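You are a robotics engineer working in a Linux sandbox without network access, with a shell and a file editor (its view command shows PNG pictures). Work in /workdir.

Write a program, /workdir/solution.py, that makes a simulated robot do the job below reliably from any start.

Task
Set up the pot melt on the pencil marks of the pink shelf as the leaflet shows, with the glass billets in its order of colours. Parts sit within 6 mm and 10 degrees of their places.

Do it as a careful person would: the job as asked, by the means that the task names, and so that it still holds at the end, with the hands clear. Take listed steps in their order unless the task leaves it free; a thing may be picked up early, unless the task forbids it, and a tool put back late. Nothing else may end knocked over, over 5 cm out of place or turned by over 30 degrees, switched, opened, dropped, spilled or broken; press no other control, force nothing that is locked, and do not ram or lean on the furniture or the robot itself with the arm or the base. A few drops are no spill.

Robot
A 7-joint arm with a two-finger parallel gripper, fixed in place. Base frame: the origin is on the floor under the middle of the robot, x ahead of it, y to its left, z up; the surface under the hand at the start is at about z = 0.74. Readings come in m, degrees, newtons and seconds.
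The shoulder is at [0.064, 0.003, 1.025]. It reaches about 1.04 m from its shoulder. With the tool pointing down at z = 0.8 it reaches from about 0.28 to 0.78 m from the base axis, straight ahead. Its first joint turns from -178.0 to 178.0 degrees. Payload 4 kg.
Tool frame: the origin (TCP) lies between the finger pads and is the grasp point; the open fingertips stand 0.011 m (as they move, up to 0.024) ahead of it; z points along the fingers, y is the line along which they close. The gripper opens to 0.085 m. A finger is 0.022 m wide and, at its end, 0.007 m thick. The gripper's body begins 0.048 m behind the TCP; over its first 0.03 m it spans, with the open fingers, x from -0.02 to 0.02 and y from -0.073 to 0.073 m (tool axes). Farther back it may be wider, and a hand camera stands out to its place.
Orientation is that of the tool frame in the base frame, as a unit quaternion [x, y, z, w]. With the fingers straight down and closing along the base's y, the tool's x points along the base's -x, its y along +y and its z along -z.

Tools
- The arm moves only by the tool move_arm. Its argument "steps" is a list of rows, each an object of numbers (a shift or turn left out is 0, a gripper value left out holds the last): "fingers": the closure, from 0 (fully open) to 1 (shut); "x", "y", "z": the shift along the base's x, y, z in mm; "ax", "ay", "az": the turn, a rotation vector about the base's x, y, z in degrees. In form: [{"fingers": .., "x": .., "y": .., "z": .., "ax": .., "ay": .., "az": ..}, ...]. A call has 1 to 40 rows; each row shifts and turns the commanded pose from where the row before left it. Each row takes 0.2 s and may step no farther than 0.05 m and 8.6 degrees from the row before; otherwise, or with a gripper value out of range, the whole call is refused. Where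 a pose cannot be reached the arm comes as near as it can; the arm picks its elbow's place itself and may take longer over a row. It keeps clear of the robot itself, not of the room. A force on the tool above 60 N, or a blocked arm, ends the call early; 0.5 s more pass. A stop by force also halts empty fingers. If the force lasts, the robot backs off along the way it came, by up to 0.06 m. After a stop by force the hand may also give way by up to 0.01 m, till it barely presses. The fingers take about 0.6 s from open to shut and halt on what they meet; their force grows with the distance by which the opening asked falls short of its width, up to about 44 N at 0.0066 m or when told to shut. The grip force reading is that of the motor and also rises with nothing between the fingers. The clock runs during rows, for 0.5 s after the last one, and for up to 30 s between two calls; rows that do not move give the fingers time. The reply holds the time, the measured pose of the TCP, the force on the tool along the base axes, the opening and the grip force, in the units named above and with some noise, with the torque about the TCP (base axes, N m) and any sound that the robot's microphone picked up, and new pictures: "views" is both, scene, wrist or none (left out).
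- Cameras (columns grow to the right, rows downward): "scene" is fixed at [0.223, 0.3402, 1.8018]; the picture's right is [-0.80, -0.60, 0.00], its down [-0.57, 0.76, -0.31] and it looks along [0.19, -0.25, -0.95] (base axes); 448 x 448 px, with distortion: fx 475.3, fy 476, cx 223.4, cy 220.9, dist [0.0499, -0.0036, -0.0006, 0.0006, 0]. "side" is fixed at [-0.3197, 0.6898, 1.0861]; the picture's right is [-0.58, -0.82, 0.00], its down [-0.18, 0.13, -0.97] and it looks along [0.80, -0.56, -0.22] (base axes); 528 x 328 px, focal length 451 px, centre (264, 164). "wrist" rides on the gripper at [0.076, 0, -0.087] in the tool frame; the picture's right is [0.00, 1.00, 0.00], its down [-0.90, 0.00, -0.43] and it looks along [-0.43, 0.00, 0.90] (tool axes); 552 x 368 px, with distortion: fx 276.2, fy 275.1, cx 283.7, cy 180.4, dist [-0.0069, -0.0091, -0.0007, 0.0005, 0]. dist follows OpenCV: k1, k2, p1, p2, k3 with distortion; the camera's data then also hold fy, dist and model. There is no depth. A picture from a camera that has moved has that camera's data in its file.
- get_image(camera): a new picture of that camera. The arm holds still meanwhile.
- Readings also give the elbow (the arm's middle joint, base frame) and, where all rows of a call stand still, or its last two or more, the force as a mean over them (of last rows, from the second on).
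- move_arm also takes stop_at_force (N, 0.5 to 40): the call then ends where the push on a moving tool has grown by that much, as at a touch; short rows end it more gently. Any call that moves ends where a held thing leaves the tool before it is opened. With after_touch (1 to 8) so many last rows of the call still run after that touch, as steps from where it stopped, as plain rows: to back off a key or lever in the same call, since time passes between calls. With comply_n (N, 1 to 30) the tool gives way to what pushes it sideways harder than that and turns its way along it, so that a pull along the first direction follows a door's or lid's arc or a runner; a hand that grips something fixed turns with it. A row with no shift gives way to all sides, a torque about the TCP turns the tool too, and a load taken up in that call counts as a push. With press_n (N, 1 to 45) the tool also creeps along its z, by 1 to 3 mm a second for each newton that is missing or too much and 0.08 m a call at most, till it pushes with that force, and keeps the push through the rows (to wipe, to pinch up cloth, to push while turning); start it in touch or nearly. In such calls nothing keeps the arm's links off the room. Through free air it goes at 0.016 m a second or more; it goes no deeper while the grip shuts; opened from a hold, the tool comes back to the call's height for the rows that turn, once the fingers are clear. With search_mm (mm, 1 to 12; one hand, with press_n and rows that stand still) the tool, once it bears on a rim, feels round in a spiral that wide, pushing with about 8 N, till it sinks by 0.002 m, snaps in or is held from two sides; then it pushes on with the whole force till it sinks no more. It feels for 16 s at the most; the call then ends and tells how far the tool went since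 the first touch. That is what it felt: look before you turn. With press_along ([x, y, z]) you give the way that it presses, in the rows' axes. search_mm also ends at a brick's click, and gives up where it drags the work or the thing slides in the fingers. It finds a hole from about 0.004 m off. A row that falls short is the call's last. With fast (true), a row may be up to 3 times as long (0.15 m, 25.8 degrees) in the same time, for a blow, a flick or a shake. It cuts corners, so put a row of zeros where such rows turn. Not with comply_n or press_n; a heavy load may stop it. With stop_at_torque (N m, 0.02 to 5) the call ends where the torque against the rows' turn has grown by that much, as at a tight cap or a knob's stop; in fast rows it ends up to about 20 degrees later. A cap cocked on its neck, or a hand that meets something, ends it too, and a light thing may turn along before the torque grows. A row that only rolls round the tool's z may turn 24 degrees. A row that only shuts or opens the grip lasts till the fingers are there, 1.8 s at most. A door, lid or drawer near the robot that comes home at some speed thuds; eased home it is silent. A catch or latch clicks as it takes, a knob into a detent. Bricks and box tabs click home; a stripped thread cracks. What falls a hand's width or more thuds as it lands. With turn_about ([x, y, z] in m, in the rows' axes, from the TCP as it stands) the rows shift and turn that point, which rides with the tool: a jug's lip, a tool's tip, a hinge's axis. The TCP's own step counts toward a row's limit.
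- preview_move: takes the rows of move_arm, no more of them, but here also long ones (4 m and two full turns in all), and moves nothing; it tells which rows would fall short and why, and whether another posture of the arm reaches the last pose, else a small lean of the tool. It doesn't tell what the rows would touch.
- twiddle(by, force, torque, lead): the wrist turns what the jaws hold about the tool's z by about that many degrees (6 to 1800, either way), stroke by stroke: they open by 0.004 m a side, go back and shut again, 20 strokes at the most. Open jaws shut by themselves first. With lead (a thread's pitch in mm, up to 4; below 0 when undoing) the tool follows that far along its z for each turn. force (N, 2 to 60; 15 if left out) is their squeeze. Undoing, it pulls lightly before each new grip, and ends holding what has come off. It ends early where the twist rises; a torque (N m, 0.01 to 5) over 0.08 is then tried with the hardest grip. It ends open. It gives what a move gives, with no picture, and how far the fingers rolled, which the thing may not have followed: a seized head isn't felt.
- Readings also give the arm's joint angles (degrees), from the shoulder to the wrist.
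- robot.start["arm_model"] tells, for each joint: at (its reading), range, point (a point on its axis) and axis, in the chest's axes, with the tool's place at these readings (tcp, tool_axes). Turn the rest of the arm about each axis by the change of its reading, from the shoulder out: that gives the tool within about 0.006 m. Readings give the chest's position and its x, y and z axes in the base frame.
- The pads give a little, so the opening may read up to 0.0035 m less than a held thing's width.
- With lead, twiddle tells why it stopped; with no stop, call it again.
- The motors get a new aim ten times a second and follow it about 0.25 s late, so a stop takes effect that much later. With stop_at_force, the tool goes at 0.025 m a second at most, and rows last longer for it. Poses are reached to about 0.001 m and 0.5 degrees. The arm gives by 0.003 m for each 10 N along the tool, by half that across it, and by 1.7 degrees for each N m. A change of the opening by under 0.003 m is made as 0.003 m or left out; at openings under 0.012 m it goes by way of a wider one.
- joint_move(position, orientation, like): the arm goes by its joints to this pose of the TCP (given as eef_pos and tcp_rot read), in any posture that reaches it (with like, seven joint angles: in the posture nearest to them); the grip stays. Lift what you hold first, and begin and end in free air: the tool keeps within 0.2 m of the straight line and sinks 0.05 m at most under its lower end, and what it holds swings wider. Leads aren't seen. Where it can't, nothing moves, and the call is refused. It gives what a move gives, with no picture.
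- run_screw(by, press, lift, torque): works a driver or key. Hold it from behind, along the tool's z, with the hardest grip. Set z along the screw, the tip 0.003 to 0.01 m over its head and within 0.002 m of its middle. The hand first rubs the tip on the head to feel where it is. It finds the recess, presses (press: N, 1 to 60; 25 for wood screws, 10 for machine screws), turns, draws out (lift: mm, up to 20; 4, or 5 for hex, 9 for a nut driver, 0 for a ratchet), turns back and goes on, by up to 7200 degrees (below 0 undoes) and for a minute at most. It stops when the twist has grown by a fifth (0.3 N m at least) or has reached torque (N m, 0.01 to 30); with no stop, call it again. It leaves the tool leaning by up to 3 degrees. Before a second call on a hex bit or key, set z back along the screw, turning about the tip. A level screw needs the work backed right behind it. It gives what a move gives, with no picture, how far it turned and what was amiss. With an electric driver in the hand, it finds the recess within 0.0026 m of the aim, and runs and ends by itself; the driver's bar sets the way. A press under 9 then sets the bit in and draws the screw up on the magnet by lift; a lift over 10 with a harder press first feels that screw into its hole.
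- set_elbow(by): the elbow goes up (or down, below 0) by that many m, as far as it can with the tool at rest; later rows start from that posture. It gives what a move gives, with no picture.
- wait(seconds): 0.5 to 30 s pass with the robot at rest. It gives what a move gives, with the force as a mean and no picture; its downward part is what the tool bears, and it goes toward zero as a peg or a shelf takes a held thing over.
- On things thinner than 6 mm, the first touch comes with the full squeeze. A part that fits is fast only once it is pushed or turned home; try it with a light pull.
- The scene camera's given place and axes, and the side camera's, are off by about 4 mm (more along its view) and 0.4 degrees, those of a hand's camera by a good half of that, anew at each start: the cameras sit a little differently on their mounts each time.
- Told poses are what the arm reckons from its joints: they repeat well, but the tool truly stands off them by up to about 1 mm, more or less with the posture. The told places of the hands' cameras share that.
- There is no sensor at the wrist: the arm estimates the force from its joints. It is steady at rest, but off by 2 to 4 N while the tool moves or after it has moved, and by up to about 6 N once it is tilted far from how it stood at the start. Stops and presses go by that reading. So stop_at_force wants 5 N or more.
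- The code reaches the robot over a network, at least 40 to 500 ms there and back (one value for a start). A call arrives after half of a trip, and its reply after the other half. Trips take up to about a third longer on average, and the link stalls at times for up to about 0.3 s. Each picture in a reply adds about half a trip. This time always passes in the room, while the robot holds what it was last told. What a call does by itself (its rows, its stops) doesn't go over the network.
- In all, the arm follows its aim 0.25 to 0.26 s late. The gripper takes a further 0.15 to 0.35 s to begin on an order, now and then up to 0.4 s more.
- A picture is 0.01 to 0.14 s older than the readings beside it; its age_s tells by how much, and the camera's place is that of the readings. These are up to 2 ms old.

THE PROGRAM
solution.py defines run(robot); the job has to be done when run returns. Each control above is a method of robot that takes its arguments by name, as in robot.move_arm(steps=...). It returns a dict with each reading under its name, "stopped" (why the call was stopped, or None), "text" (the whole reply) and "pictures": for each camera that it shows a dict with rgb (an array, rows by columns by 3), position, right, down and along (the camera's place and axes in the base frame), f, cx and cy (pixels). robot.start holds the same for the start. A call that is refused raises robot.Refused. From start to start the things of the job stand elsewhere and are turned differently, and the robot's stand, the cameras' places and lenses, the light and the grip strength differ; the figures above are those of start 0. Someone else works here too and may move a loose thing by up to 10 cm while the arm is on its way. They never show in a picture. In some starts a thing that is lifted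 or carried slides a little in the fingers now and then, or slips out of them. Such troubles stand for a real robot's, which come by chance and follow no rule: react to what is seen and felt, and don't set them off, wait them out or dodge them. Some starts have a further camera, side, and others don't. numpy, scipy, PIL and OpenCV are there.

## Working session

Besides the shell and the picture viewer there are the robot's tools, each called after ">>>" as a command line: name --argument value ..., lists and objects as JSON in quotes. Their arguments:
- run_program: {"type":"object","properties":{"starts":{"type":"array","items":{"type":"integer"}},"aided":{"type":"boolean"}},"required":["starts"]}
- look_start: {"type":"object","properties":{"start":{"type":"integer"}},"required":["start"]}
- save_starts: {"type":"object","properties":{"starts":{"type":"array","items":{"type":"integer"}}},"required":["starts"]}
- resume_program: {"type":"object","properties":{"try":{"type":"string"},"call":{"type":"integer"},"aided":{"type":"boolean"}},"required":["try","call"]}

Start 0 reads:
time_s: 0.0
eef_pos: [0.4651, 0.0047, 1.0286]
tcp_rot: [0.001, 1.0, 0.0, 0.001]
contact_force: [0.0, 0.0, 0.0]
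wrist_torque: [0.0, 0.0, 0.0]
finger_gap: 0.0853
grasp_force: 0.0
joint angles: [128.0, -45.0, 83.6, 94.6, 44.7, 91.2, 134.1]
elbow: [0.2488, -0.2241, 1.3268]
chest position: [-0.0001, 0.0, 1.0248]
chest axes: [[1.0, -0.0002, 0.0], [0.0002, 1.0, 0.0], [0.0, 0.0, 1.0]]
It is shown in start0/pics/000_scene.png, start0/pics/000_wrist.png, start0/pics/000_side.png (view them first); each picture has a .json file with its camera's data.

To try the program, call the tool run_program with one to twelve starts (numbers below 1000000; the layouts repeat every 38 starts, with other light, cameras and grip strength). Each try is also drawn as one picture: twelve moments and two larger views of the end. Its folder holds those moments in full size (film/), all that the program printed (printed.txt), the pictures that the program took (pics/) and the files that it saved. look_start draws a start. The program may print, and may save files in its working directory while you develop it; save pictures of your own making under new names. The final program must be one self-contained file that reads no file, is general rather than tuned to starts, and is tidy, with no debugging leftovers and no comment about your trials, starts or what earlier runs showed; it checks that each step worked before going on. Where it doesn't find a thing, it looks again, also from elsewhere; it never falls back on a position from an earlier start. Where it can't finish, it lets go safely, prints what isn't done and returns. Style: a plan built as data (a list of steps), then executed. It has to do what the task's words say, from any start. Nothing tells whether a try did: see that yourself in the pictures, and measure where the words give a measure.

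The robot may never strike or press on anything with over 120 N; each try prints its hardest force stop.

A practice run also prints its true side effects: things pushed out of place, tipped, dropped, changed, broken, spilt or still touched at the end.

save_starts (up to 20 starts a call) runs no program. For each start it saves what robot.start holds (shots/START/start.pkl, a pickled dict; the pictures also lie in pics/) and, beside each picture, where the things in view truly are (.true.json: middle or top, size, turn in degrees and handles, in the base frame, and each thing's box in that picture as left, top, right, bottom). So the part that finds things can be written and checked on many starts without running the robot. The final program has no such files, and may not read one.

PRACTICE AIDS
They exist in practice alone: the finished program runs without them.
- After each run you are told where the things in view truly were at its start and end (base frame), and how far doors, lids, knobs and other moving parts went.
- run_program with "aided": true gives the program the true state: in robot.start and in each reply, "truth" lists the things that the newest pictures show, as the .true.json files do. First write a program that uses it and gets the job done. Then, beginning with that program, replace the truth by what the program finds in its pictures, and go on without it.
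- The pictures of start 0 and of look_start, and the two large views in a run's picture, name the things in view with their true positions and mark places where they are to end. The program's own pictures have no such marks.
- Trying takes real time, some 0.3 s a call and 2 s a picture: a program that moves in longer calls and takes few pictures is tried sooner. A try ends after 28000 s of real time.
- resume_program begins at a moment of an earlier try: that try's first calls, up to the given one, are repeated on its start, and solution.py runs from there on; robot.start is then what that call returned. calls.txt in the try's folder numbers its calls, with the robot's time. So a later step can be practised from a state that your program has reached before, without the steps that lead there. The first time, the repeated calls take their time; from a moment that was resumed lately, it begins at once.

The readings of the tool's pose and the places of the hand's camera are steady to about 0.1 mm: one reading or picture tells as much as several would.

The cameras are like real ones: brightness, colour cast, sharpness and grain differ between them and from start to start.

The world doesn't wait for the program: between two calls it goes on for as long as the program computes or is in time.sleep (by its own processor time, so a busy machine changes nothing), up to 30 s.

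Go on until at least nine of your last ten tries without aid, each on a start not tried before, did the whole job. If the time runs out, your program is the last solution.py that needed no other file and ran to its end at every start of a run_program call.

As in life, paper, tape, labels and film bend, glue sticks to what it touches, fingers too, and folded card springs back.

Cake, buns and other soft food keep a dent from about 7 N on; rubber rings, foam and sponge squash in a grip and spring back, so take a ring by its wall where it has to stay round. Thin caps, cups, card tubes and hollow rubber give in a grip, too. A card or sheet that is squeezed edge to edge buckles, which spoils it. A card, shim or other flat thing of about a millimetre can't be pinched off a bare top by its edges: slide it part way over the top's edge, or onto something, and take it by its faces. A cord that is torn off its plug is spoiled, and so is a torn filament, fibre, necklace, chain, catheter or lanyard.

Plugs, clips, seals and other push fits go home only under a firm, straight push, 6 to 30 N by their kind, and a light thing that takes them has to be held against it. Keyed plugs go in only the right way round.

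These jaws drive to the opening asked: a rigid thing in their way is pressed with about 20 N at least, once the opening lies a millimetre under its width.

```bash
cd /workdir; ls -laR . | head -50; for f in start0/pics/*.json; do echo $f; cat $f; echo; done; nproc; free -g; python3 -V; pip list 2>/dev/null
```

```text
.:
total 16
drwxr-xr-x  4 agent agent 4096 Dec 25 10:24 .
drwxr-xr-x 22 root  root  4096 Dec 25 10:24 ..
drwxr-xr-x  2 agent agent 4096 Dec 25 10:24 pics
drwxr-xr-x  3 agent agent 4096 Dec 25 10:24 start0

./pics:
total 8
drwxr-xr-x 2 agent agent 4096 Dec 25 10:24 .
drwxr-xr-x 4 agent agent 4096 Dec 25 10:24 ..

./start0:
total 12
drwxr-xr-x 3 agent agent 4096 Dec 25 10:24 .
drwxr-xr-x 4 agent agent 4096 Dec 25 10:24 ..
drwxr-xr-x 2 agent agent 4096 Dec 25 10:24 pics

./start0/pics:
total 836
drwxr-xr-x 2 agent agent   4096 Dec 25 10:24 .
drwxr-xr-x 3 agent agent   4096 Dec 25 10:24 ..
-rw-r--r-- 1 agent agent    276 Jan  1  1970 000_scene.json
-rw-r--r-- 1 agent agent 323007 Jan  1  1970 000_scene.png
-rw-r--r-- 1 agent agent    200 Jan  1  1970 000_side.json
-rw-r--r-- 1 agent agent 259703 Jan  1  1970 000_side.png
-rw-r--r-- 1 agent agent    275 Jan  1  1970 000_wrist.json
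-rw-r--r-- 1 agent agent 249206 Jan  1  1970 000_wrist.png
start0/pics/000_scene.json
{"position": [0.223, 0.3402, 1.8018], "right": [-0.7972, -0.6038, 0.0], "down": [-0.5742, 0.7581, -0.3091], "along": [0.1866, -0.2464, -0.951], "f": 475.3, "cx": 223.4, "cy": 220.9, "fy": 476.0, "dist": [0.0499, -0.0036, -0.0006, 0.0006, 0], "model": "radial", "age_s": 0.105}
start0/pics/000_side.json
{"position": [-0.3197, 0.6898, 1.0861], "right": [-0.5772, -0.8166, 0.0], "down": [-0.1818, 0.1285, -0.9749], "along": [0.7961, -0.5627, -0.2226], "f": 450.6, "cx": 264.0, "cy": 164.0, "age_s": 0.115}
start0/pics/000_wrist.json
{"position": [0.3892, 0.0047, 1.115], "right": [0.0023, 1.0, 0.0008], "down": [0.9024, -0.0025, 0.4308], "along": [0.4308, -0.0002, -0.9024], "f": 276.2, "cx": 283.7, "cy": 180.4, "fy": 275.1, "dist": [-0.0069, -0.0091, -0.0007, 0.0005, 0], "model": "radial", "age_s": 0.112}
2
               total        used        free      shared  buff/cache   available
Mem:               3           0           3           0           0           3
Swap:              0           0           0
Python 3.13.15
```

View /workdir/start0/pics/000_scene.png

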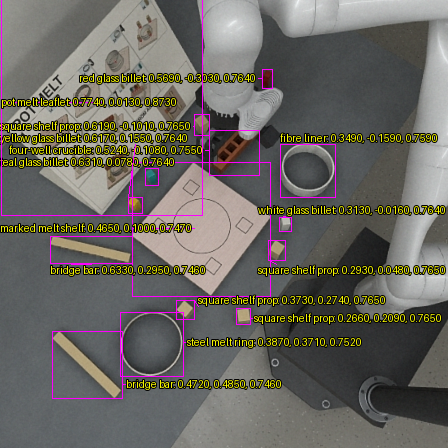

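View /workdir/start0/pics/000_wrist.png

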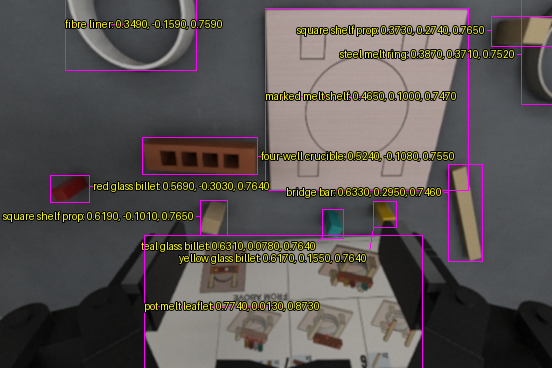

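View /workdir/start0/pics/000_side.png

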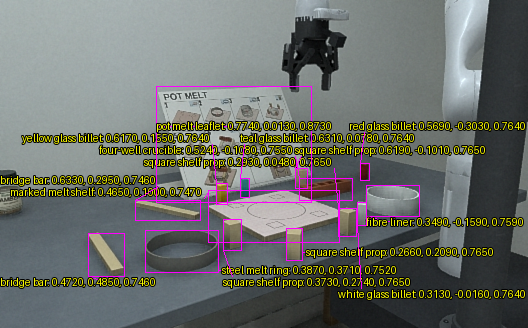

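>>> save_starts --starts '[0,1,2,3,4,5,6,7,8,9,10,11,12,13,14,15,16,17,18,19]'

```text
shots/0: start.pkl, pics/000_scene.true.json, pics/000_wrist.true.json, pics/000_side.true.json
shots/1: start.pkl, pics/000_scene.true.json, pics/000_wrist.true.json, pics/000_side.true.json
shots/2: start.pkl, pics/000_scene.true.json, pics/000_wrist.true.json, pics/000_side.true.json
shots/3: start.pkl, pics/000_scene.true.json, pics/000_wrist.true.json, pics/000_side.true.json
shots/4: start.pkl, pics/000_scene.true.json, pics/000_wrist.true.json, pics/000_side.true.json
shots/5: start.pkl, pics/000_scene.true.json, pics/000_wrist.true.json, pics/000_side.true.json
shots/6: start.pkl, pics/000_scene.true.json, pics/000_wrist.true.json, pics/000_side.true.json
shots/7: start.pkl, pics/000_scene.true.json, pics/000_wrist.true.json, pics/000_side.true.json
shots/8: start.pkl, pics/000_scene.true.json, pics/000_wrist.true.json, pics/000_side.true.json
shots/9: start.pkl, pics/000_scene.true.json, pics/000_wrist.true.json, pics/000_side.true.json
shots/10: start.pkl, pics/000_scene.true.json, pics/000_wrist.true.json, pics/000_side.true.json
shots/11: start.pkl, pics/000_scene.true.json, pics/000_wrist.true.json, pics/000_side.true.json
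shots/12: start.pkl, pics/000_scene.true.json, pics/000_wrist.true.json, pics/000_side.true.json
shots/13: start.pkl, pics/000_scene.true.json, pics/000_wrist.true.json, pics/000_side.true.json
shots/14: start.pkl, pics/000_scene.true.json, pics/000_wrist.true.json, pics/000_side.true.json
shots/15: start.pkl, pics/000_scene.true.json, pics/000_wrist.true.json, pics/000_side.true.json
shots/16: start.pkl, pics/000_scene.true.json, pics/000_wrist.true.json, pics/000_side.true.json
shots/17: start.pkl, pics/000_scene.true.json, pics/000_wrist.true.json, pics/000_side.true.json
shots/18: start.pkl, pics/000_scene.true.json, pics/000_wrist.true.json, pics/000_side.true.json
shots/19: start.pkl, pics/000_scene.true.json, pics/000_wrist.true.json, pics/000_side.true.json
```

>>> look_start --start 1

```text
time_s: 0.0
eef_pos: [0.4601, 0.1257, 1.027]
tcp_rot: [0.0, 1.0, 0.0, 0.001]
contact_force: [0.0, 0.0, 0.0]
wrist_torque: [0.0, 0.0, 0.0]
finger_gap: 0.085
grasp_force: 0.0
joint angles: [-18.1, 24.1, -51.9, 89.4, 19.4, 75.9, 143.8]
elbow: [0.2171, -0.0591, 1.4108]
chest position: [0.0001, 0.0, 1.0247]
chest axes: [[1.0, 0.0, 0.0], [0.0, 1.0, 0.0], [0.0, 0.0, 1.0]]
pictures: runs/002_start1/pics/000_scene.png, runs/002_start1/pics/000_wrist.png, runs/002_start1/pics/000_side.png
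```

>>> save_starts --starts '[20,21,22,23,24,25,26,27,28,29,30,31,32,33,34,35,36,37,38,39]'

```text
shots/20: start.pkl, pics/000_scene.true.json, pics/000_wrist.true.json, pics/000_side.true.json
shots/21: start.pkl, pics/000_scene.true.json, pics/000_wrist.true.json, pics/000_side.true.json
shots/22: start.pkl, pics/000_scene.true.json, pics/000_wrist.true.json, pics/000_side.true.json
shots/23: start.pkl, pics/000_scene.true.json, pics/000_wrist.true.json, pics/000_side.true.json
shots/24: start.pkl, pics/000_scene.true.json, pics/000_wrist.true.json, pics/000_side.true.json
shots/25: start.pkl, pics/000_scene.true.json, pics/000_wrist.true.json, pics/000_side.true.json
shots/26: start.pkl, pics/000_scene.true.json, pics/000_wrist.true.json, pics/000_side.true.json
shots/27: start.pkl, pics/000_scene.true.json, pics/000_wrist.true.json, pics/000_side.true.json
shots/28: start.pkl, pics/000_scene.true.json, pics/000_wrist.true.json, pics/000_side.true.json
shots/29: start.pkl, pics/000_scene.true.json, pics/000_wrist.true.json, pics/000_side.true.json
shots/30: start.pkl, pics/000_scene.true.json, pics/000_wrist.true.json, pics/000_side.true.json
shots/31: start.pkl, pics/000_scene.true.json, pics/000_wrist.true.json, pics/000_side.true.json
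shots/32: start.pkl, pics/000_scene.true.json, pics/000_wrist.true.json, pics/000_side.true.json
shots/33: start.pkl, pics/000_scene.true.json, pics/000_wrist.true.json, pics/000_side.true.json
shots/34: start.pkl, pics/000_scene.true.json, pics/000_wrist.true.json, pics/000_side.true.json
shots/35: start.pkl, pics/000_scene.true.json, pics/000_wrist.true.json, pics/000_side.true.json
shots/36: start.pkl, pics/000_scene.true.json, pics/000_wrist.true.json, pics/000_side.true.json
shots/37: start.pkl, pics/000_scene.true.json, pics/000_wrist.true.json, pics/000_side.true.json
shots/38: start.pkl, pics/000_scene.true.json, pics/000_wrist.true.json, pics/000_side.true.json
shots/39: start.pkl, pics/000_scene.true.json, pics/000_wrist.true.json, pics/000_side.true.json
```

```bash
cd /workdir; ls -R shots/0 runs; for f in shots/0/pics/*.true.json; do echo $f; cat $f; echo; done; python3 -c "
import pickle
d=pickle.load(open('shots/0/start.pkl','rb'))
for k,v in d.items():
    if k=='pictures':
        for c,p in v.items():
            print(c,{a:(b if a!='rgb' else (b.shape,b.dtype)) for a,b in p.items()})
    else: print(k,':',v)
import cv2,scipy,numpy,PIL; print(cv2.__version__,scipy.__version__,numpy.__version__,PIL.__version__)
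"
```

```text
runs:
002_start1

runs/002_start1:
pics

runs/002_start1/pics:
000_scene.json
000_scene.png
000_side.json
000_side.png
000_wrist.json
000_wrist.png

shots/0:
pics
start.pkl

shots/0/pics:
000_scene.json
000_scene.png
000_scene.true.json
000_side.json
000_side.png
000_side.true.json
000_wrist.json
000_wrist.png
000_wrist.true.json
shots/0/pics/000_scene.true.json
{"time_s": 0.0, "things": [{"name": "marked melt shelf", "centre": [0.465, 0.1, 0.747], "size": [0.23, 0.23, 0.014], "yaw": -90.0, "tilt": 0, "foot_top_z": [0.74, 0.754], "box": [132, 162, 270, 296]}, {"name": "steel melt ring", "centre": [0.387, 0.371, 0.752], "size": [0.13, 0.13, 0.025], "yaw": -89.0, "tilt": 0, "foot_top_z": [0.74, 0.765], "box": [120, 312, 183, 376]}, {"name": "fibre liner", "centre": [0.349, -0.159, 0.759], "size": [0.122, 0.122, 0.038], "yaw": -24.0, "tilt": 0, "foot_top_z": [0.74, 0.778], "box": [280, 144, 335, 197]}, {"name": "square shelf prop", "centre": [0.266, 0.209, 0.765], "size": [0.025, 0.025, 0.05], "yaw": -136.0, "tilt": 0, "foot_top_z": [0.74, 0.79], "box": [236, 308, 250, 324]}, {"name": "square shelf prop", "centre": [0.373, 0.274, 0.765], "size": [0.025, 0.025, 0.05], "yaw": -2.0, "tilt": 0, "foot_top_z": [0.74, 0.79], "box": [176, 300, 194, 319]}, {"name": "square shelf prop", "centre": [0.293, 0.048, 0.765], "size": [0.025, 0.025, 0.05], "yaw": -175.0, "tilt": 0, "foot_top_z": [0.74, 0.79], "box": [268, 240, 285, 260]}, {"name": "square shelf prop", "centre": [0.619, -0.101, 0.765], "size": [0.025, 0.025, 0.05], "yaw": -108.0, "tilt": 0, "foot_top_z": [0.74, 0.79], "box": [194, 114, 209, 135]}, {"name": "bridge bar", "centre": [0.633, 0.295, 0.746], "size": [0.02, 0.185, 0.012], "yaw": -66.0, "tilt": 0, "foot_top_z": [0.74, 0.752], "box": [50, 236, 132, 263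]}, {"name": "bridge bar", "centre": [0.472, 0.485, 0.746], "size": [0.02, 0.185, 0.012], "yaw": -93.0, "tilt": 0, "foot_top_z": [0.74, 0.752], "box": [52, 331, 122, 398]}, {"name": "four-well crucible", "centre": [0.524, -0.108, 0.755], "size": [0.148, 0.038, 0.03], "yaw": -93.0, "tilt": 0, "foot_top_z": [0.74, 0.77], "box": [209, 130, 259, 175]}, {"name": "teal glass billet", "centre": [0.631, 0.078, 0.764], "size": [0.018, 0.018, 0.048], "yaw": -19.0, "tilt": 0, "foot_top_z": [0.74, 0.788], "box": [145, 168, 158, 185]}, {"name": "white glass billet", "centre": [0.313, -0.016, 0.764], "size": [0.018, 0.018, 0.048], "yaw": 132.0, "tilt": 0, "foot_top_z": [0.74, 0.788], "box": [279, 217, 291, 231]}, {"name": "red glass billet", "centre": [0.569, -0.303, 0.764], "size": [0.018, 0.018, 0.048], "yaw": 98.0, "tilt": 0, "foot_top_z": [0.74, 0.788], "box": [262, 69, 272, 88]}, {"name": "yellow glass billet", "centre": [0.617, 0.155, 0.764], "size": [0.018, 0.018, 0.048], "yaw": -174.0, "tilt": 0, "foot_top_z": [0.74, 0.788], "box": [128, 197, 142, 213]}, {"name": "pot melt leaflet", "centre": [0.774, 0.013, 0.873], "size": [0.42, 0.193, 0.265], "yaw": -87.0, "tilt": 0, "foot_top_z": [0.74, 1.005], "box": [1, -11, 202, 215]}]}
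shots/0/pics/000_side.true.json
{"time_s": 0.0, "things": [{"name": "marked melt shelf", "centre": [0.465, 0.1, 0.747], "size": [0.23, 0.23, 0.014], "yaw": -90.0, "tilt": 0, "foot_top_z": [0.74, 0.754], "box": [208, 190, 339, 242]}, {"name": "steel melt ring", "centre": [0.387, 0.371, 0.752], "size": [0.13, 0.13, 0.025], "yaw": -89.0, "tilt": 0, "foot_top_z": [0.74, 0.765], "box": [145, 230, 218, 272]}, {"name": "fibre liner", "centre": [0.349, -0.159, 0.759], "size": [0.122, 0.122, 0.038], "yaw": -24.0, "tilt": 0, "foot_top_z": [0.74, 0.778], "box": [366, 185, 419, 216]}, {"name": "square shelf prop", "centre": [0.266, 0.209, 0.765], "size": [0.025, 0.025, 0.05], "yaw": -136.0, "tilt": 0, "foot_top_z": [0.74, 0.79], "box": [286, 228, 302, 260]}, {"name": "square shelf prop", "centre": [0.373, 0.274, 0.765], "size": [0.025, 0.025, 0.05], "yaw": -2.0, "tilt": 0, "foot_top_z": [0.74, 0.79], "box": [223, 219, 241, 250]}, {"name": "square shelf prop", "centre": [0.293, 0.048, 0.765], "size": [0.025, 0.025, 0.05], "yaw": -175.0, "tilt": 0, "foot_top_z": [0.74, 0.79], "box": [338, 208, 356, 236]}, {"name": "square shelf prop", "centre": [0.619, -0.101, 0.765], "size": [0.025, 0.025, 0.05], "yaw": -108.0, "tilt": 0, "foot_top_z": [0.74, 0.79], "box": [295, 168, 307, 188]}, {"name": "bridge bar", "centre": [0.633, 0.295, 0.746], "size": [0.02, 0.185, 0.012], "yaw": -66.0, "tilt": 0, "foot_top_z": [0.74, 0.752], "box": [135, 200, 200, 220]}, {"name": "bridge bar", "centre": [0.472, 0.485, 0.746], "size": [0.02, 0.185, 0.012], "yaw": -93.0, "tilt": 0, "foot_top_z": [0.74, 0.752], "box": [88, 233, 124, 276]}, {"name": "four-well crucible", "centre": [0.524, -0.108, 0.755], "size": [0.148, 0.038, 0.03], "yaw": -93.0, "tilt": 0, "foot_top_z": [0.74, 0.77], "box": [299, 178, 352, 200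]}, {"name": "teal glass billet", "centre": [0.631, 0.078, 0.764], "size": [0.018, 0.018, 0.048], "yaw": -19.0, "tilt": 0, "foot_top_z": [0.74, 0.788], "box": [240, 178, 249, 197]}, {"name": "white glass billet", "centre": [0.313, -0.016, 0.764], "size": [0.018, 0.018, 0.048], "yaw": 132.0, "tilt": 0, "foot_top_z": [0.74, 0.788], "box": [357, 202, 366, 225]}, {"name": "red glass billet", "centre": [0.569, -0.303, 0.764], "size": [0.018, 0.018, 0.048], "yaw": 98.0, "tilt": 0, "foot_top_z": [0.74, 0.788], "box": [360, 163, 369, 180]}, {"name": "yellow glass billet", "centre": [0.617, 0.155, 0.764], "size": [0.018, 0.018, 0.048], "yaw": -174.0, "tilt": 0, "foot_top_z": [0.74, 0.788], "box": [216, 183, 227, 204]}, {"name": "pot melt leaflet", "centre": [0.774, 0.013, 0.873], "size": [0.42, 0.193, 0.265], "yaw": -87.0, "tilt": 0, "foot_top_z": [0.74, 1.005], "box": [156, 86, 311, 202]}]}
shots/0/pics/000_wrist.true.json
{"time_s": 0.0, "things": [{"name": "marked melt shelf", "centre": [0.465, 0.1, 0.747], "size": [0.23, 0.23, 0.014], "yaw": -90.0, "tilt": 0, "foot_top_z": [0.74, 0.754], "box": [265, 8, 468, 190]}, {"name": "steel melt ring", "centre": [0.387, 0.371, 0.752], "size": [0.13, 0.13, 0.025], "yaw": -89.0, "tilt": 0, "foot_top_z": [0.74, 0.765], "box": [521, -8, 574, 104]}, {"name": "fibre liner", "centre": [0.349, -0.159, 0.759], "size": [0.122, 0.122, 0.038], "yaw": -24.0, "tilt": 0, "foot_top_z": [0.74, 0.778], "box": [65, -17, 196, 70]}, {"name": "square shelf prop", "centre": [0.266, 0.209, 0.765], "size": [0.025, 0.025, 0.05], "yaw": -136.0, "tilt": 0, "foot_top_z": [0.74, 0.79]}, {"name": "square shelf prop", "centre": [0.373, 0.274, 0.765], "size": [0.025, 0.025, 0.05], "yaw": -2.0, "tilt": 0, "foot_top_z": [0.74, 0.79], "box": [491, 16, 553, 46]}, {"name":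 "square shelf prop", "centre": [0.293, 0.048, 0.765], "size": [0.025, 0.025, 0.05], "yaw": -175.0, "tilt": 0, "foot_top_z": [0.74, 0.79]}, {"name": "square shelf prop", "centre": [0.619, -0.101, 0.765], "size": [0.025, 0.025, 0.05], "yaw": -108.0, "tilt": 0, "foot_top_z": [0.74, 0.79], "box": [200, 200, 227, 235]}, {"name": "bridge bar", "centre": [0.633, 0.295, 0.746], "size": [0.02, 0.185, 0.012], "yaw": -66.0, "tilt": 0, "foot_top_z": [0.74, 0.752], "box": [448, 164, 482, 261]}, {"name": "bridge bar", "centre": [0.472, 0.485, 0.746], "size": [0.02, 0.185, 0.012], "yaw": -93.0, "tilt": 0, "foot_top_z": [0.74, 0.752]}, {"name": "four-well crucible", "centre": [0.524, -0.108, 0.755], "size": [0.148, 0.038, 0.03], "yaw": -93.0, "tilt": 0, "foot_top_z": [0.74, 0.77], "box": [142, 137, 257, 174]}, {"name": "teal glass billet", "centre": [0.631, 0.078, 0.764], "size": [0.018, 0.018, 0.048], "yaw": -19.0, "tilt": 0, "foot_top_z": [0.74, 0.788], "box": [322, 209, 343, 238]}, {"name": "white glass billet", "centre": [0.313, -0.016, 0.764], "size": [0.018, 0.018, 0.048], "yaw": 132.0, "tilt": 0, "foot_top_z": [0.74, 0.788]}, {"name": "red glass billet", "centre": [0.569, -0.303, 0.764], "size": [0.018, 0.018, 0.048], "yaw": 98.0, "tilt": 0, "foot_top_z": [0.74, 0.788], "box": [50, 175, 89, 202]}, {"name": "yellow glass billet", "centre": [0.617, 0.155, 0.764], "size": [0.018, 0.018, 0.048], "yaw": -174.0, "tilt": 0, "foot_top_z": [0.74, 0.788], "box": [373, 201, 396, 227]}, {"name": "pot melt leaflet", "centre": [0.774, 0.013, 0.873], "size": [0.42, 0.193, 0.265], "yaw": -87.0, "tilt": 0, "foot_top_z": [0.74, 1.005], "box": [144, 235, 422, 377]}]}
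stopped : None
text : time_s: 0.0
eef_pos: [0.4651, 0.0047, 1.0286]
tcp_rot: [0.001, 1.0, 0.0, 0.001]
contact_force: [0.0, 0.0, 0.0]
wrist_torque: [0.0, 0.0, 0.0]
finger_gap: 0.0853
grasp_force: 0.0
joint angles: [128.0, -45.0, 83.6, 94.6, 44.7, 91.2, 134.1]
elbow: [0.2488, -0.2241, 1.3268]
chest position: [-0.0001, 0.0, 1.0248]
chest axes: [[1.0, -0.0002, 0.0], [0.0002, 1.0, 0.0], [0.0, 0.0, 1.0]]
time_s : 0.0
eef_pos : [0.4651, 0.0047, 1.0286]
tcp_rot : [0.001, 1.0, 0.0, 0.001]
contact_force : [0.0, 0.0, 0.0]
wrist_torque : [0.0, 0.0, 0.0]
finger_gap : 0.0853
grasp_force : 0.0
joint angles : [128.0, -45.0, 83.6, 94.6, 44.7, 91.2, 134.1]
elbow : [0.2488, -0.2241, 1.3268]
chest position : [-0.0001, 0.0, 1.0248]
chest axes : [[1.0, -0.0002, 0.0], [0.0002, 1.0, 0.0], [0.0, 0.0, 1.0]]
scene {'position': array([0.223 , 0.3402, 1.8018]), 'right': array([-0.7972, -0.6038,  0.    ]), 'down': array([-0.5742,  0.7581, -0.3091]), 'along': array([ 0.1866, -0.2464, -0.951 ]), 'f': 475.3, 'cx': 223.4, 'cy': 220.9, 'fy': 476.0, 'dist': array([ 0.0499, -0.0036, -0.0006,  0.0006,  0.    ]), 'model': 'radial', 'age_s': 0.105, 'rgb': ((448, 448, 3), dtype('uint8'))}
wrist {'position': array([0.3892, 0.0047, 1.115 ]), 'right': array([2.3e-03, 1.0e+00, 8.0e-04]), 'down': array([ 0.9024, -0.0025,  0.4308]), 'along': array([ 4.308e-01, -2.000e-04, -9.024e-01]), 'f': 276.2, 'cx': 283.7, 'cy': 180.4, 'fy': 275.1, 'dist': array([-0.0069, -0.0091, -0.0007,  0.0005,  0.    ]), 'model': 'radial', 'age_s': 0.112, 'rgb': ((368, 552, 3), dtype('uint8'))}
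side {'position': array([-0.3197,  0.6898,  1.0861]), 'right': array([-0.5772, -0.8166,  0.    ]), 'down': array([-0.1818,  0.1285, -0.9749]), 'along': array([ 0.7961, -0.5627, -0.2226]), 'f': 450.6, 'cx': 264.0, 'cy': 164.0, 'age_s': 0.115, 'rgb': ((328, 528, 3), dtype('uint8'))}
arm_model : {'at': [128.01, -44.98, 83.59, 94.63, 44.69, 91.16, 134.05], 'range': [[-175.0, 175.0], [-126.0, 126.0], [-175.0, 175.0], [2.0, 145.0], [-175.0, 175.0], [-117.0, 117.0], [-175.0, 175.0]], 'point': [[0.06, 0.0, -0.1284], [0.0642, 0.0033, 0.0], [0.1608, -0.1099, 0.1488], [0.2491, -0.224, 0.3021], [0.391, -0.0715, 0.311], [0.4647, 0.0045, 0.3133], [0.4648, 0.0047, 0.1459]], 'axis': [[0.0, 0.0, 1.0], [-0.7879, -0.6158, 0.0], [-0.4353, 0.557, -0.7073], [-0.5207, 0.4851, 0.7025], [-0.6969, -0.7169, -0.0215], [-0.717, 0.697, -0.0009], [-0.0015, -0.0003, 1.0]], 'slides': [False, False, False, False, False, False, False], 'tcp': [0.4651, 0.0048, 0.0038], 'tool_axes': [[-1.0, 0.0024, -0.0015], [0.0024, 1.0, 0.0003], [0.0015, 0.0003, -1.0]]}
4.12.0 1.16.1 2.3.5 12.3.0
```

```bash
cd /workdir; mkdir -p dev v; cat > dev/mont.py <<'E'
import cv2,sys,numpy as np
def mont(files,cols,scale=1,out='v/m.png',labels=None):
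    ims=[cv2.imread(f) if isinstance(f,str) else f for f in files]
    ims=[cv2.resize(i,None,fx=scale,fy=scale,interpolation=cv2.INTER_CUBIC if scale>1 else cv2.INTER_AREA) for i in ims]
    h=max(i.shape[0] for i in ims); w=max(i.shape[1] for i in ims)
    rows=(len(ims)+cols-1)//cols
    M=np.zeros((rows*h,cols*w,3),np.uint8)
    for k,i in enumerate(ims):
        if labels: cv2.putText(i,str(labels[k]),(4,16),0,0.55,(0,255,255),2)
        M[k//cols*h:k//cols*h+i.shape[0],k%cols*w:k%cols*w+i.shape[1]]=i
    cv2.imwrite(out,M)
E
cd /workdir; python3 -c "
import sys; sys.path.insert(0,'dev')
from mont import *
mont([f'shots/{i}/pics/000_scene.png' for i in range(12)],4,1,'v/m1.png',list(range(12)))
mont([f'shots/{i}/pics/000_wrist.png' for i in range(12)],3,1,'v/m2.png',list(range(12)))
"
python3 - <<'E'
import json,pickle
for i in range(40):
    d=pickle.load(open(f'/workdir/shots/{i}/start.pkl','rb'))
    t=json.load(open(f'/workdir/shots/{i}/pics/000_scene.true.json'))['things']
    s=[x for x in t if 'shelf' in x['name'] and 'melt' in x['name']][0]
    l=[x for x in t if 'leaflet' in x['name']][0]
    print(i,list(d['pictures']),d['eef_pos'],'shelf',s['centre'],s['yaw'],'leaf',l['centre'],l['yaw'],len(t),[x['name'].split()[0] for x in t if 'billet' in x['name']])
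E
```

```text
0 ['scene', 'wrist', 'side'] [0.4651, 0.0047, 1.0286] shelf [0.465, 0.1, 0.747] -90.0 leaf [0.774, 0.013, 0.873] -87.0 15 ['teal', 'white', 'red', 'yellow']Traceback (most recent call last):
  File "<stdin>", line 6, in <module>
IndexError: list index out of range
```

View /workdir/v/m1.png

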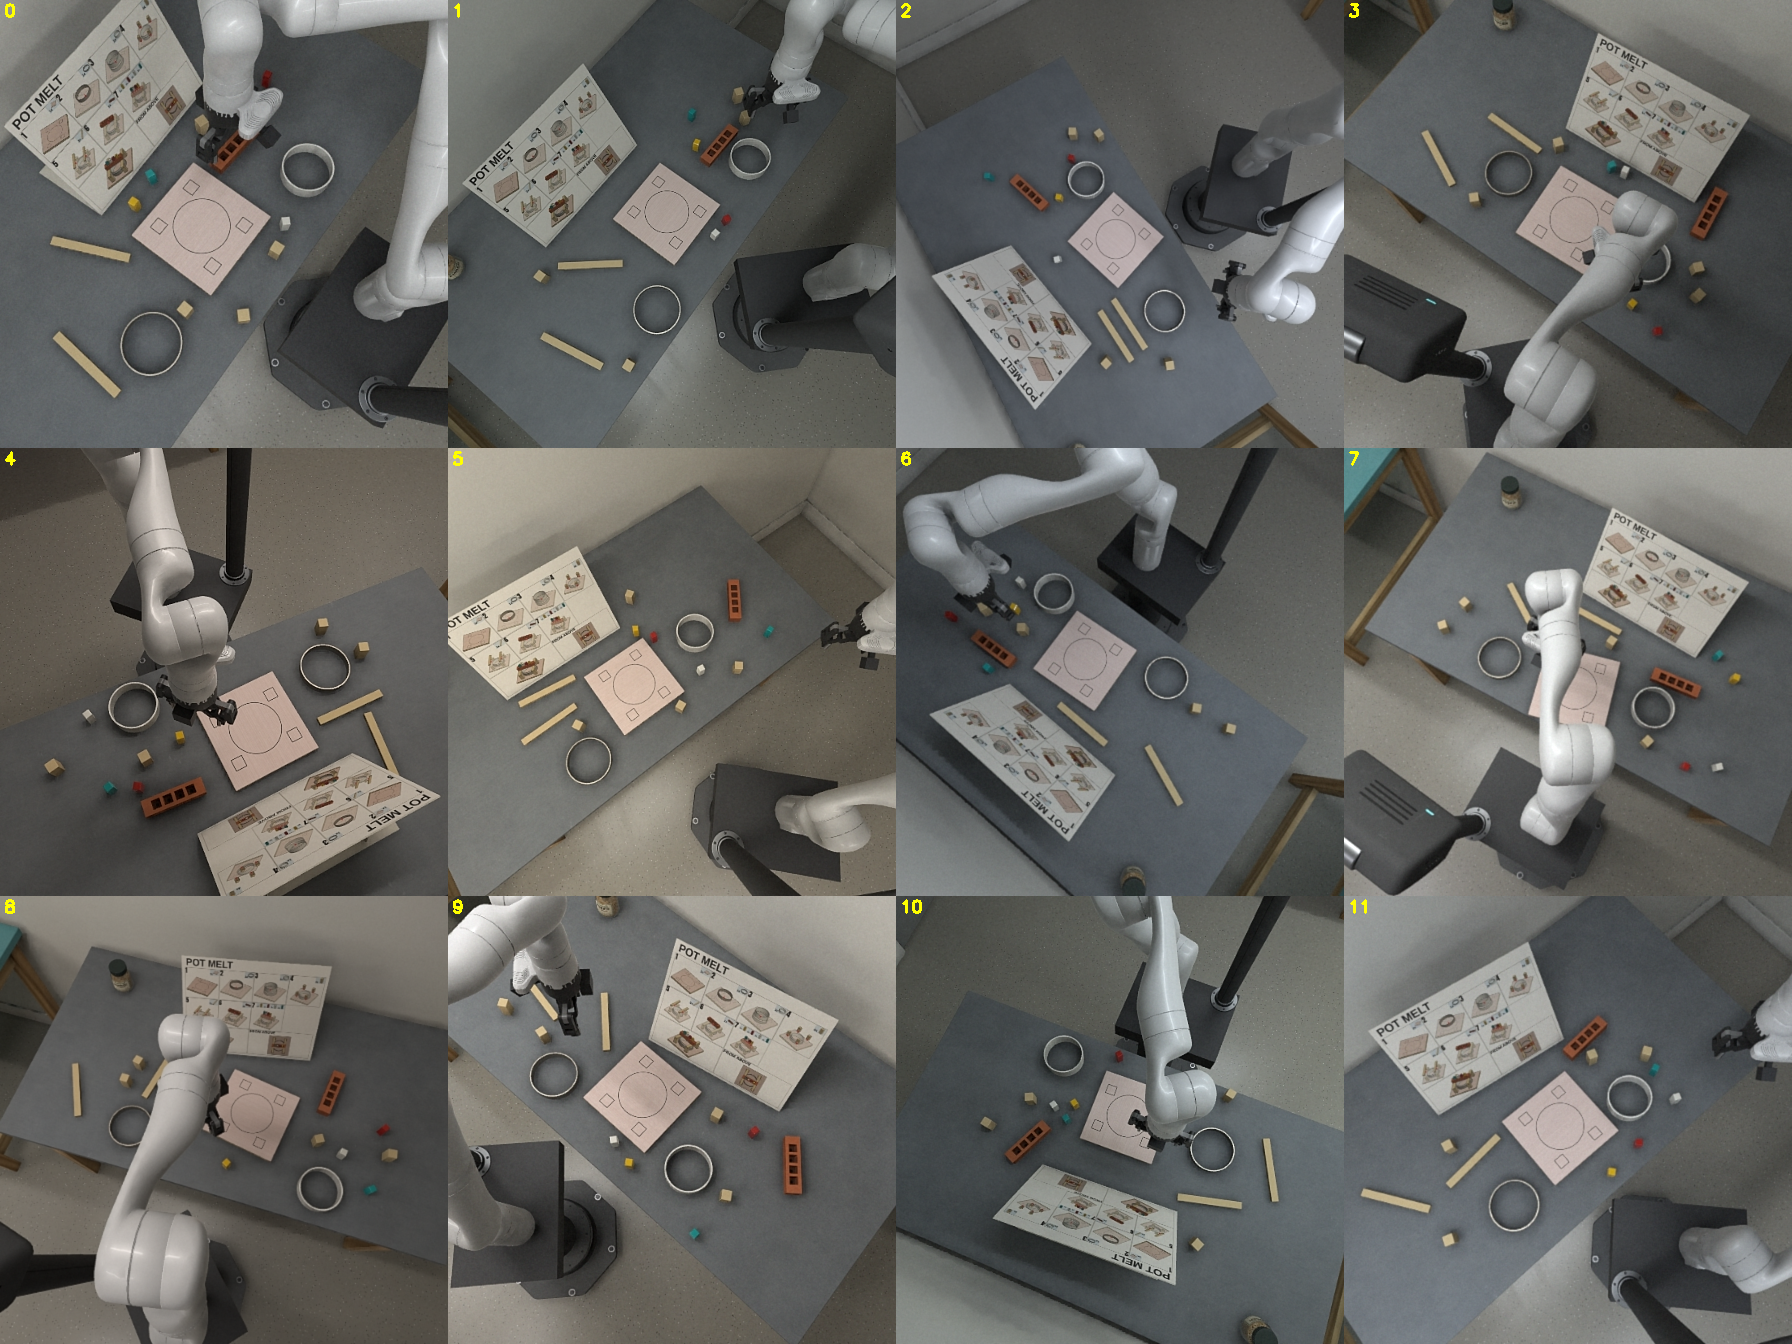

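View /workdir/v/m2.png

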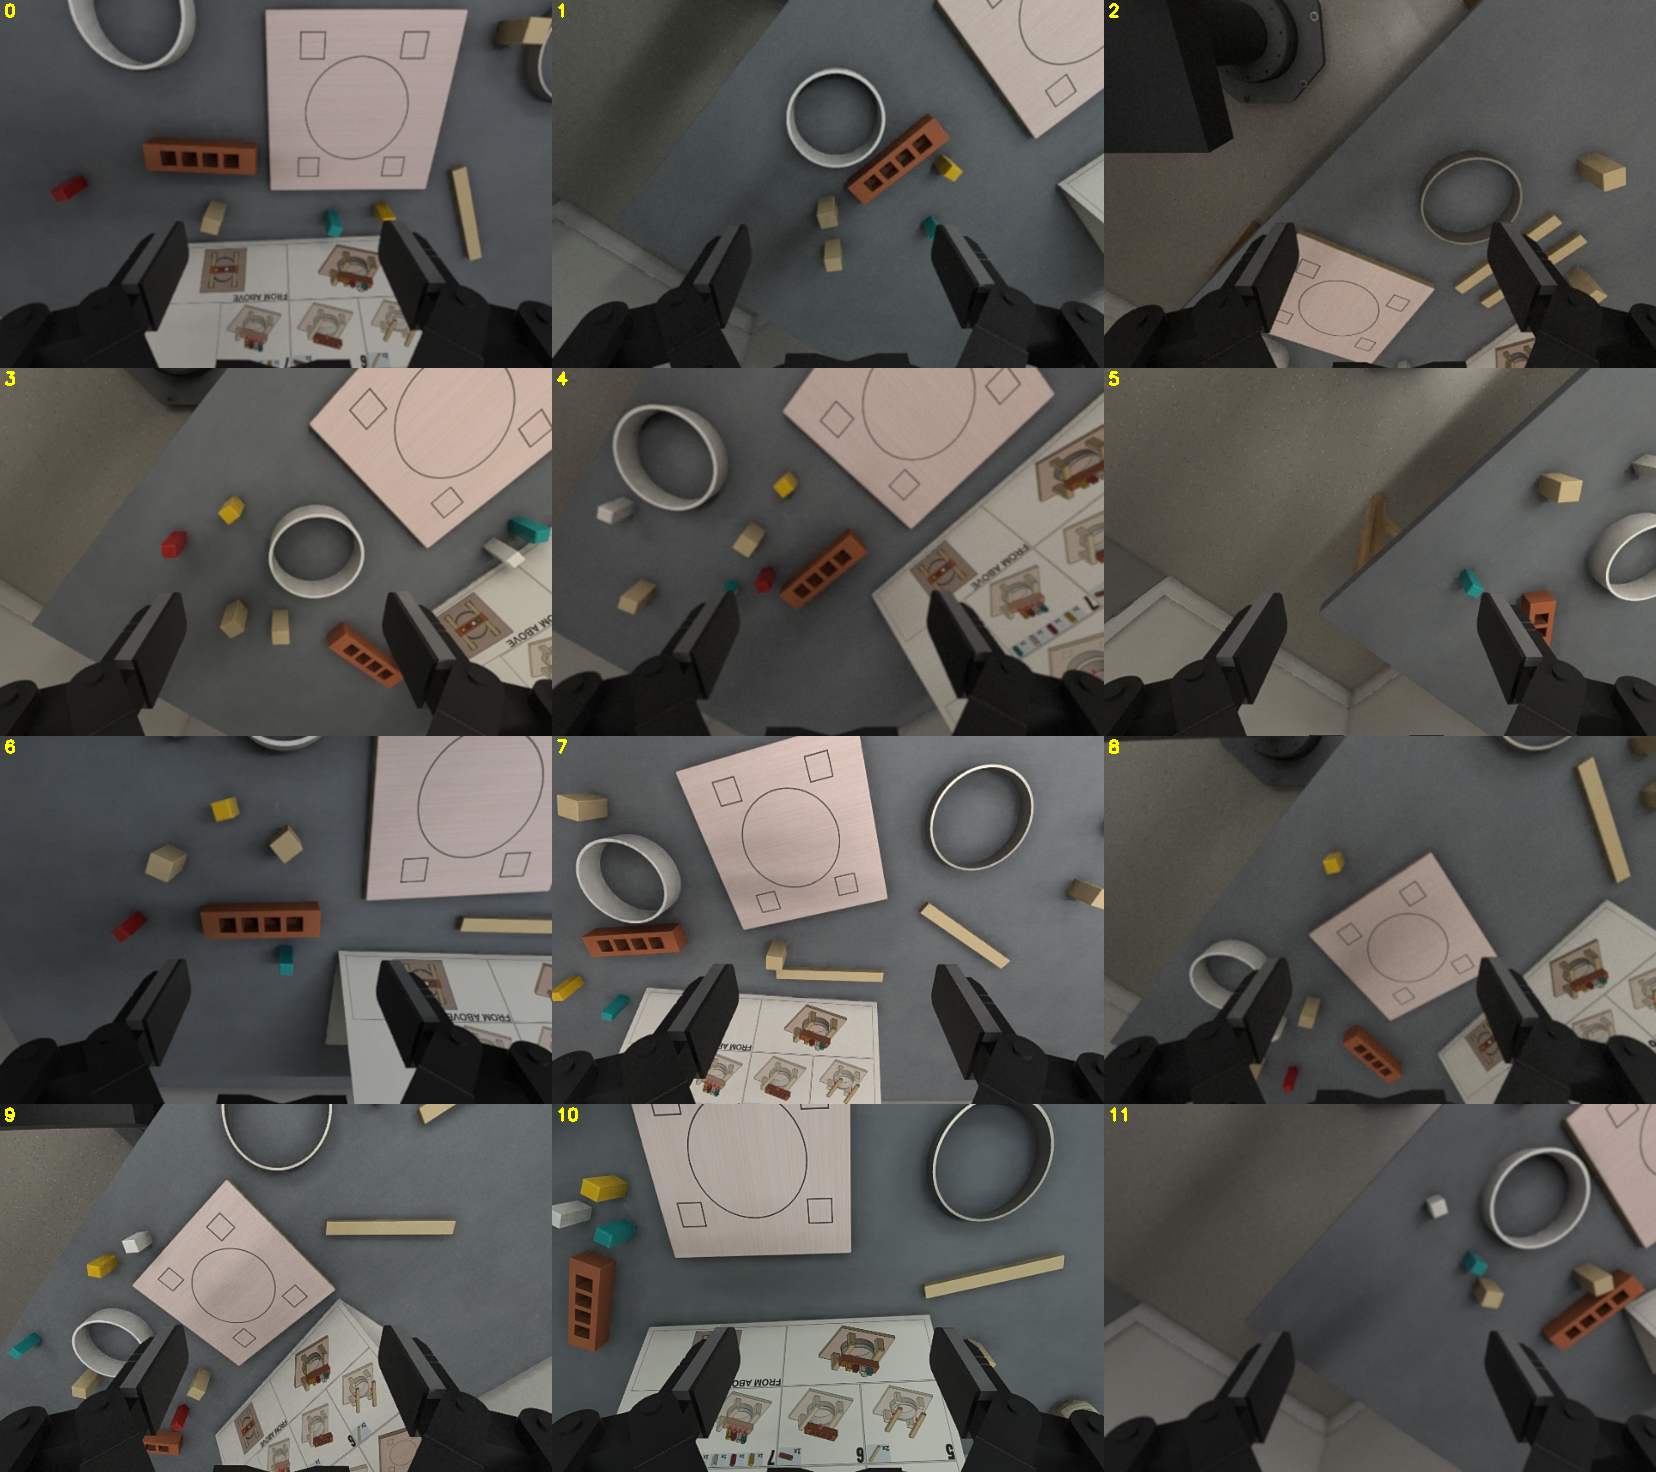

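```bash
cd /workdir; cat > dev/truth.py <<'E'
import json,pickle,glob
def truth(i):
    out=[]
    for f in sorted(glob.glob(f'/workdir/shots/{i}/pics/*.true.json')):
        for t in json.load(open(f))['things']:
            if not any(o['name']==t['name'] and o['centre']==t['centre'] for o in out): out.append(t)
    return out
def start(i): return pickle.load(open(f'/workdir/shots/{i}/start.pkl','rb'))
E
python3 - <<'E'
import sys; sys.path.insert(0,'/workdir/dev')
from truth import *
import numpy as np
names=set()
for i in range(40):
    d=start(i); t=truth(i)
    for x in t: names.add((x['name'],tuple(x['size']),tuple(x['foot_top_z']),x['tilt']))
    s=[x for x in t if x['name']=='marked melt shelf']
    l=[x for x in t if 'leaflet' in x['name']]
    print(i,len(d['pictures']),d['eef_pos'],d['tcp_rot'],'shelf',[(x['centre'],x['yaw']) for x in s],'leaf',[(x['centre'],x['yaw']) for x in l],len(t),d['chest position'])
for n in sorted(names): print(n)
E
```

```text
0 3 [0.4651, 0.0047, 1.0286] [0.001, 1.0, 0.0, 0.001] shelf [([0.465, 0.1, 0.747], -90.0)] leaf [([0.774, 0.013, 0.873], -87.0)] 15 [-0.0001, 0.0, 1.0248]
1 3 [0.4601, 0.1257, 1.027] [0.0, 1.0, 0.0, 0.001] shelf [([0.329, 0.4, 0.747], -45.0)] leaf [] 14 [0.0001, 0.0, 1.0247]
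2 3 [0.1189, 0.4444, 0.9838] [-0.002, 1.0, 0.0, 0.0] shelf [([0.434, 0.362, 0.747], 152.0)] leaf [] 14 [-0.0001, -0.0001, 1.0248]
3 3 [0.3356, 0.3146, 1.0098] [-0.001, 1.0, 0.001, 0.001] shelf [([0.263, 0.506, 0.747], -43.0)] leaf [] 14 [-0.0, -0.0001, 1.0249]
4 3 [0.4613, 0.2874, 1.034] [0.0, 1.0, 0.0, 0.0] shelf [([0.368, 0.388, 0.747], -131.0)] leaf [([0.558, 0.562, 0.873], -42.0)] 15 [-0.0001, -0.0001, 1.025]
5 3 [0.4592, -0.0262, 1.019] [-0.002, 1.0, 0.0, 0.0] shelf [([0.364, 0.506, 0.747], -45.0)] leaf [] 14 [-0.0, 0.0, 1.0248]
6 3 [0.5223, -0.1497, 0.9877] [0.0, 1.0, 0.0, 0.0] shelf [([0.455, 0.061, 0.747], -86.0)] leaf [([0.759, 0.135, 0.873], -92.0)] 15 [-0.0, -0.0, 1.0249]
7 3 [0.4286, 0.1676, 1.0522] [0.001, 1.0, 0.0, 0.001] shelf [([0.421, 0.106, 0.747], 103.0)] leaf [([0.796, 0.025, 0.873], -94.0)] 15 [0.0001, 0.0, 1.025]
8 3 [0.303, 0.3456, 1.05] [0.0, 1.0, 0.0, 0.0] shelf [([0.471, 0.38, 0.747], 125.0)] leaf [] 14 [0.0001, -0.0, 1.0249]
9 3 [0.2723, 0.4067, 1.0594] [0.0, 1.0, 0.0, 0.0] shelf [([0.393, 0.326, 0.747], 134.0)] leaf [([0.644, 0.454, 0.873], -35.0)] 15 [-0.0001, 0.0001, 1.0249]
10 3 [0.5036, 0.1226, 1.0046] [0.0, 1.0, 0.0, 0.0] shelf [([0.433, 0.025, 0.747], -178.0)] leaf [([0.75, 0.057, 0.873], -87.0)] 15 [-0.0, -0.0001, 1.0248]
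11 3 [0.4598, 0.001, 1.0472] [-0.001, 1.0, 0.0, 0.001] shelf [([0.346, 0.377, 0.747], -45.0)] leaf [] 14 [0.0002, -0.0002, 1.0247]
12 3 [0.2551, 0.3714, 1.0048] [-0.001, 1.0, 0.0, 0.0] shelf [([0.411, 0.324, 0.747], -46.0)] leaf [([0.625, 0.553, 0.873], -39.0)] 15 [0.0001, 0.0001, 1.0249]
13 3 [0.4172, 0.1935, 1.0334] [-0.001, 1.0, 0.0, 0.0] shelf [([0.33, 0.406, 0.747], -45.0)] leaf [] 14 [0.0001, 0.0001, 1.0249]
14 3 [0.2429, 0.3902, 1.001] [-0.001, 1.0, 0.0, 0.0] shelf [([0.462, 0.345, 0.747], -46.0)] leaf [] 14 [0.0, 0.0, 1.0249]
15 3 [0.4043, 0.2748, 1.0881] [-0.001, 1.0, 0.0, 0.0] shelf [([0.466, 0.278, 0.747], 142.0)] leaf [] 14 [-0.0, -0.0001, 1.0248]
16 3 [0.1651, 0.4291, 1.0403] [0.0, 1.0, 0.0, 0.0] shelf [([0.405, 0.313, 0.747], 36.0)] leaf [] 14 [0.0001, 0.0001, 1.0249]
17 3 [0.1993, 0.4063, 1.0179] [0.001, 1.0, 0.001, 0.001] shelf [([0.437, 0.307, 0.747], 132.0)] leaf [] 14 [0.0001, 0.0001, 1.0249]
18 3 [0.4302, 0.1622, 1.0159] [0.001, 1.0, 0.0, 0.0] shelf [([0.461, 0.006, 0.747], -87.0)] leaf [([0.775, -0.036, 0.873], -91.0)] 15 [0.0002, 0.0001, 1.0248]
19 3 [0.4541, 0.0686, 1.0803] [-0.001, 1.0, 0.0, 0.0] shelf [([0.377, 0.403, 0.747], -46.0)] leaf [] 14 [0.0, 0.0001, 1.0248]
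20 3 [0.4765, -0.2443, 1.0158] [-0.001, 1.0, 0.0, 0.0] shelf [([0.524, 0.147, 0.747], -78.0)] leaf [] 14 [-0.0002, -0.0, 1.0248]
21 3 [0.4323, 0.2642, 0.9773] [0.0, 1.0, 0.0, 0.0] shelf [([0.388, 0.414, 0.747], -42.0)] leaf [([0.608, 0.593, 0.873], -44.0)] 15 [0.0, -0.0001, 1.0247]
22 3 [0.459, 0.1878, 1.0361] [0.0, 1.0, 0.0, 0.0] shelf [([0.456, -0.008, 0.747], -85.0)] leaf [([0.781, 0.068, 0.873], -93.0)] 15 [-0.0, 0.0001, 1.0247]
23 3 [0.4872, -0.0362, 1.0831] [0.001, 1.0, 0.001, -0.001] shelf [([0.443, -0.007, 0.747], -88.0)] leaf [([0.796, 0.01, 0.873], -95.0)] 15 [-0.0, -0.0, 1.0249]
24 3 [0.1827, 0.4221, 1.0043] [0.0, 1.0, 0.0, 0.001] shelf [([0.478, 0.366, 0.747], 43.0)] leaf [] 14 [-0.0, -0.0001, 1.0247]
25 3 [0.4132, -0.3526, 0.9782] [0.001, 1.0, 0.0, 0.0] shelf [([0.37, -0.074, 0.747], -93.0)] leaf [] 14 [-0.0, -0.0, 1.0247]
26 3 [0.411, -0.2057, 1.087] [0.0, 1.0, 0.0, 0.0] shelf [([0.476, 0.004, 0.747], -87.0)] leaf [] 14 [-0.0001, -0.0, 1.0248]
27 3 [0.3554, 0.2914, 1.0502] [0.0, 1.0, 0.0, 0.0] shelf [([0.416, 0.308, 0.747], 44.0)] leaf [([0.596, 0.523, 0.873], -44.0)] 15 [-0.0, 0.0001, 1.0249]
28 3 [0.5243, -0.063, 1.0142] [-0.002, 1.0, -0.001, 0.0] shelf [([0.299, 0.379, 0.747], -136.0)] leaf [] 14 [0.0, 0.0001, 1.0248]
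29 3 [0.4597, 0.0098, 1.041] [0.0, 1.0, 0.0, -0.001] shelf [([0.484, 0.401, 0.747], -47.0)] leaf [] 14 [0.0, -0.0, 1.0249]
30 3 [0.5032, -0.1162, 1.0497] [0.0, 1.0, 0.0, 0.0] shelf [([0.454, 0.105, 0.747], -94.0)] leaf [([0.778, 0.133, 0.873], -87.0)] 15 [-0.0, -0.0001, 1.0247]
31 3 [0.4602, -0.1261, 1.0304] [-0.001, 1.0, -0.001, 0.0] shelf [([0.43, 0.282, 0.747], -49.0)] leaf [] 14 [0.0, 0.0001, 1.0251]
32 3 [0.1611, 0.4313, 1.0078] [0.0, 1.0, 0.001, 0.0] shelf [([0.364, 0.435, 0.747], -45.0)] leaf [] 14 [-0.0001, -0.0002, 1.025]
33 3 [0.4845, -0.0876, 1.0096] [0.0, 1.0, 0.0, 0.001] shelf [([0.445, 0.089, 0.747], 6.0)] leaf [([0.788, 0.17, 0.873], -81.0)] 15 [-0.0002, 0.0002, 1.025]
34 3 [0.2837, -0.3223, 1.0021] [0.0, 1.0, 0.0, 0.0] shelf [([0.494, -0.103, 0.747], -87.0)] leaf [] 14 [-0.0, 0.0002, 1.0246]
35 3 [0.2808, 0.3733, 1.0175] [0.0, 1.0, 0.0, 0.0] shelf [([0.351, 0.415, 0.747], -48.0)] leaf [([0.587, 0.646, 0.873], -47.0)] 15 [-0.0001, 0.0001, 1.0248]
36 3 [0.4768, 0.1644, 1.0019] [0.0, 1.0, 0.0, 0.0] shelf [([0.413, 0.431, 0.747], -42.0)] leaf [] 14 [-0.0, 0.0001, 1.0247]
37 3 [0.5167, -0.1682, 1.0201] [0.001, 1.0, 0.0, 0.0] shelf [([0.465, 0.0, 0.747], -90.0)] leaf [([0.761, 0.021, 0.873], -91.0)] 15 [-0.0002, 0.0001, 1.0248]
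38 3 [0.5416, -0.044, 0.9783] [0.0, 1.0, 0.0, 0.001] shelf [([0.465, 0.1, 0.747], -90.0)] leaf [([0.774, 0.013, 0.873], -87.0)] 15 [0.0001, -0.0, 1.0247]
39 3 [0.4257, 0.1578, 1.0034] [-0.001, 1.0, 0.0, 0.001] shelf [([0.329, 0.4, 0.747], -45.0)] leaf [] 14 [0.0, 0.0002, 1.0247]
('bridge bar', (0.02, 0.185, 0.012), (0.74, 0.752), 0)
('fibre liner', (0.122, 0.122, 0.038), (0.74, 0.778), 0)
('four-well crucible', (0.148, 0.038, 0.03), (0.74, 0.77), 0)
('marked melt shelf', (0.23, 0.23, 0.014), (0.74, 0.754), 0)
('pot melt leaflet', (0.42, 0.193, 0.265), (0.74, 1.005), 0)
('red glass billet', (0.018, 0.018, 0.048), (0.74, 0.788), 0)
('square shelf prop', (0.025, 0.025, 0.05), (0.74, 0.79), 0)
('steel melt ring', (0.13, 0.13, 0.025), (0.74, 0.765), 0)
('teal glass billet', (0.018, 0.018, 0.048), (0.74, 0.788), 0)
('white glass billet', (0.018, 0.018, 0.048), (0.74, 0.788), 0)
('yellow glass billet', (0.018, 0.018, 0.048), (0.74, 0.788), 0)
```

```bash
cd /workdir; python3 -c "
import sys; sys.path.insert(0,'dev')
from mont import *
mont([f'shots/{i}/pics/000_scene.png' for i in range(12,24)],4,1,'v/m1.png',list(range(12,24)))
mont([f'shots/{i}/pics/000_scene.png' for i in range(24,40)],4,1,'v/m2.png',list(range(24,40)))
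mont([f'shots/{i}/pics/000_side.png' for i in range(12)],3,1,'v/m3.png',list(range(12)))
"

```

```text
(no output)
```

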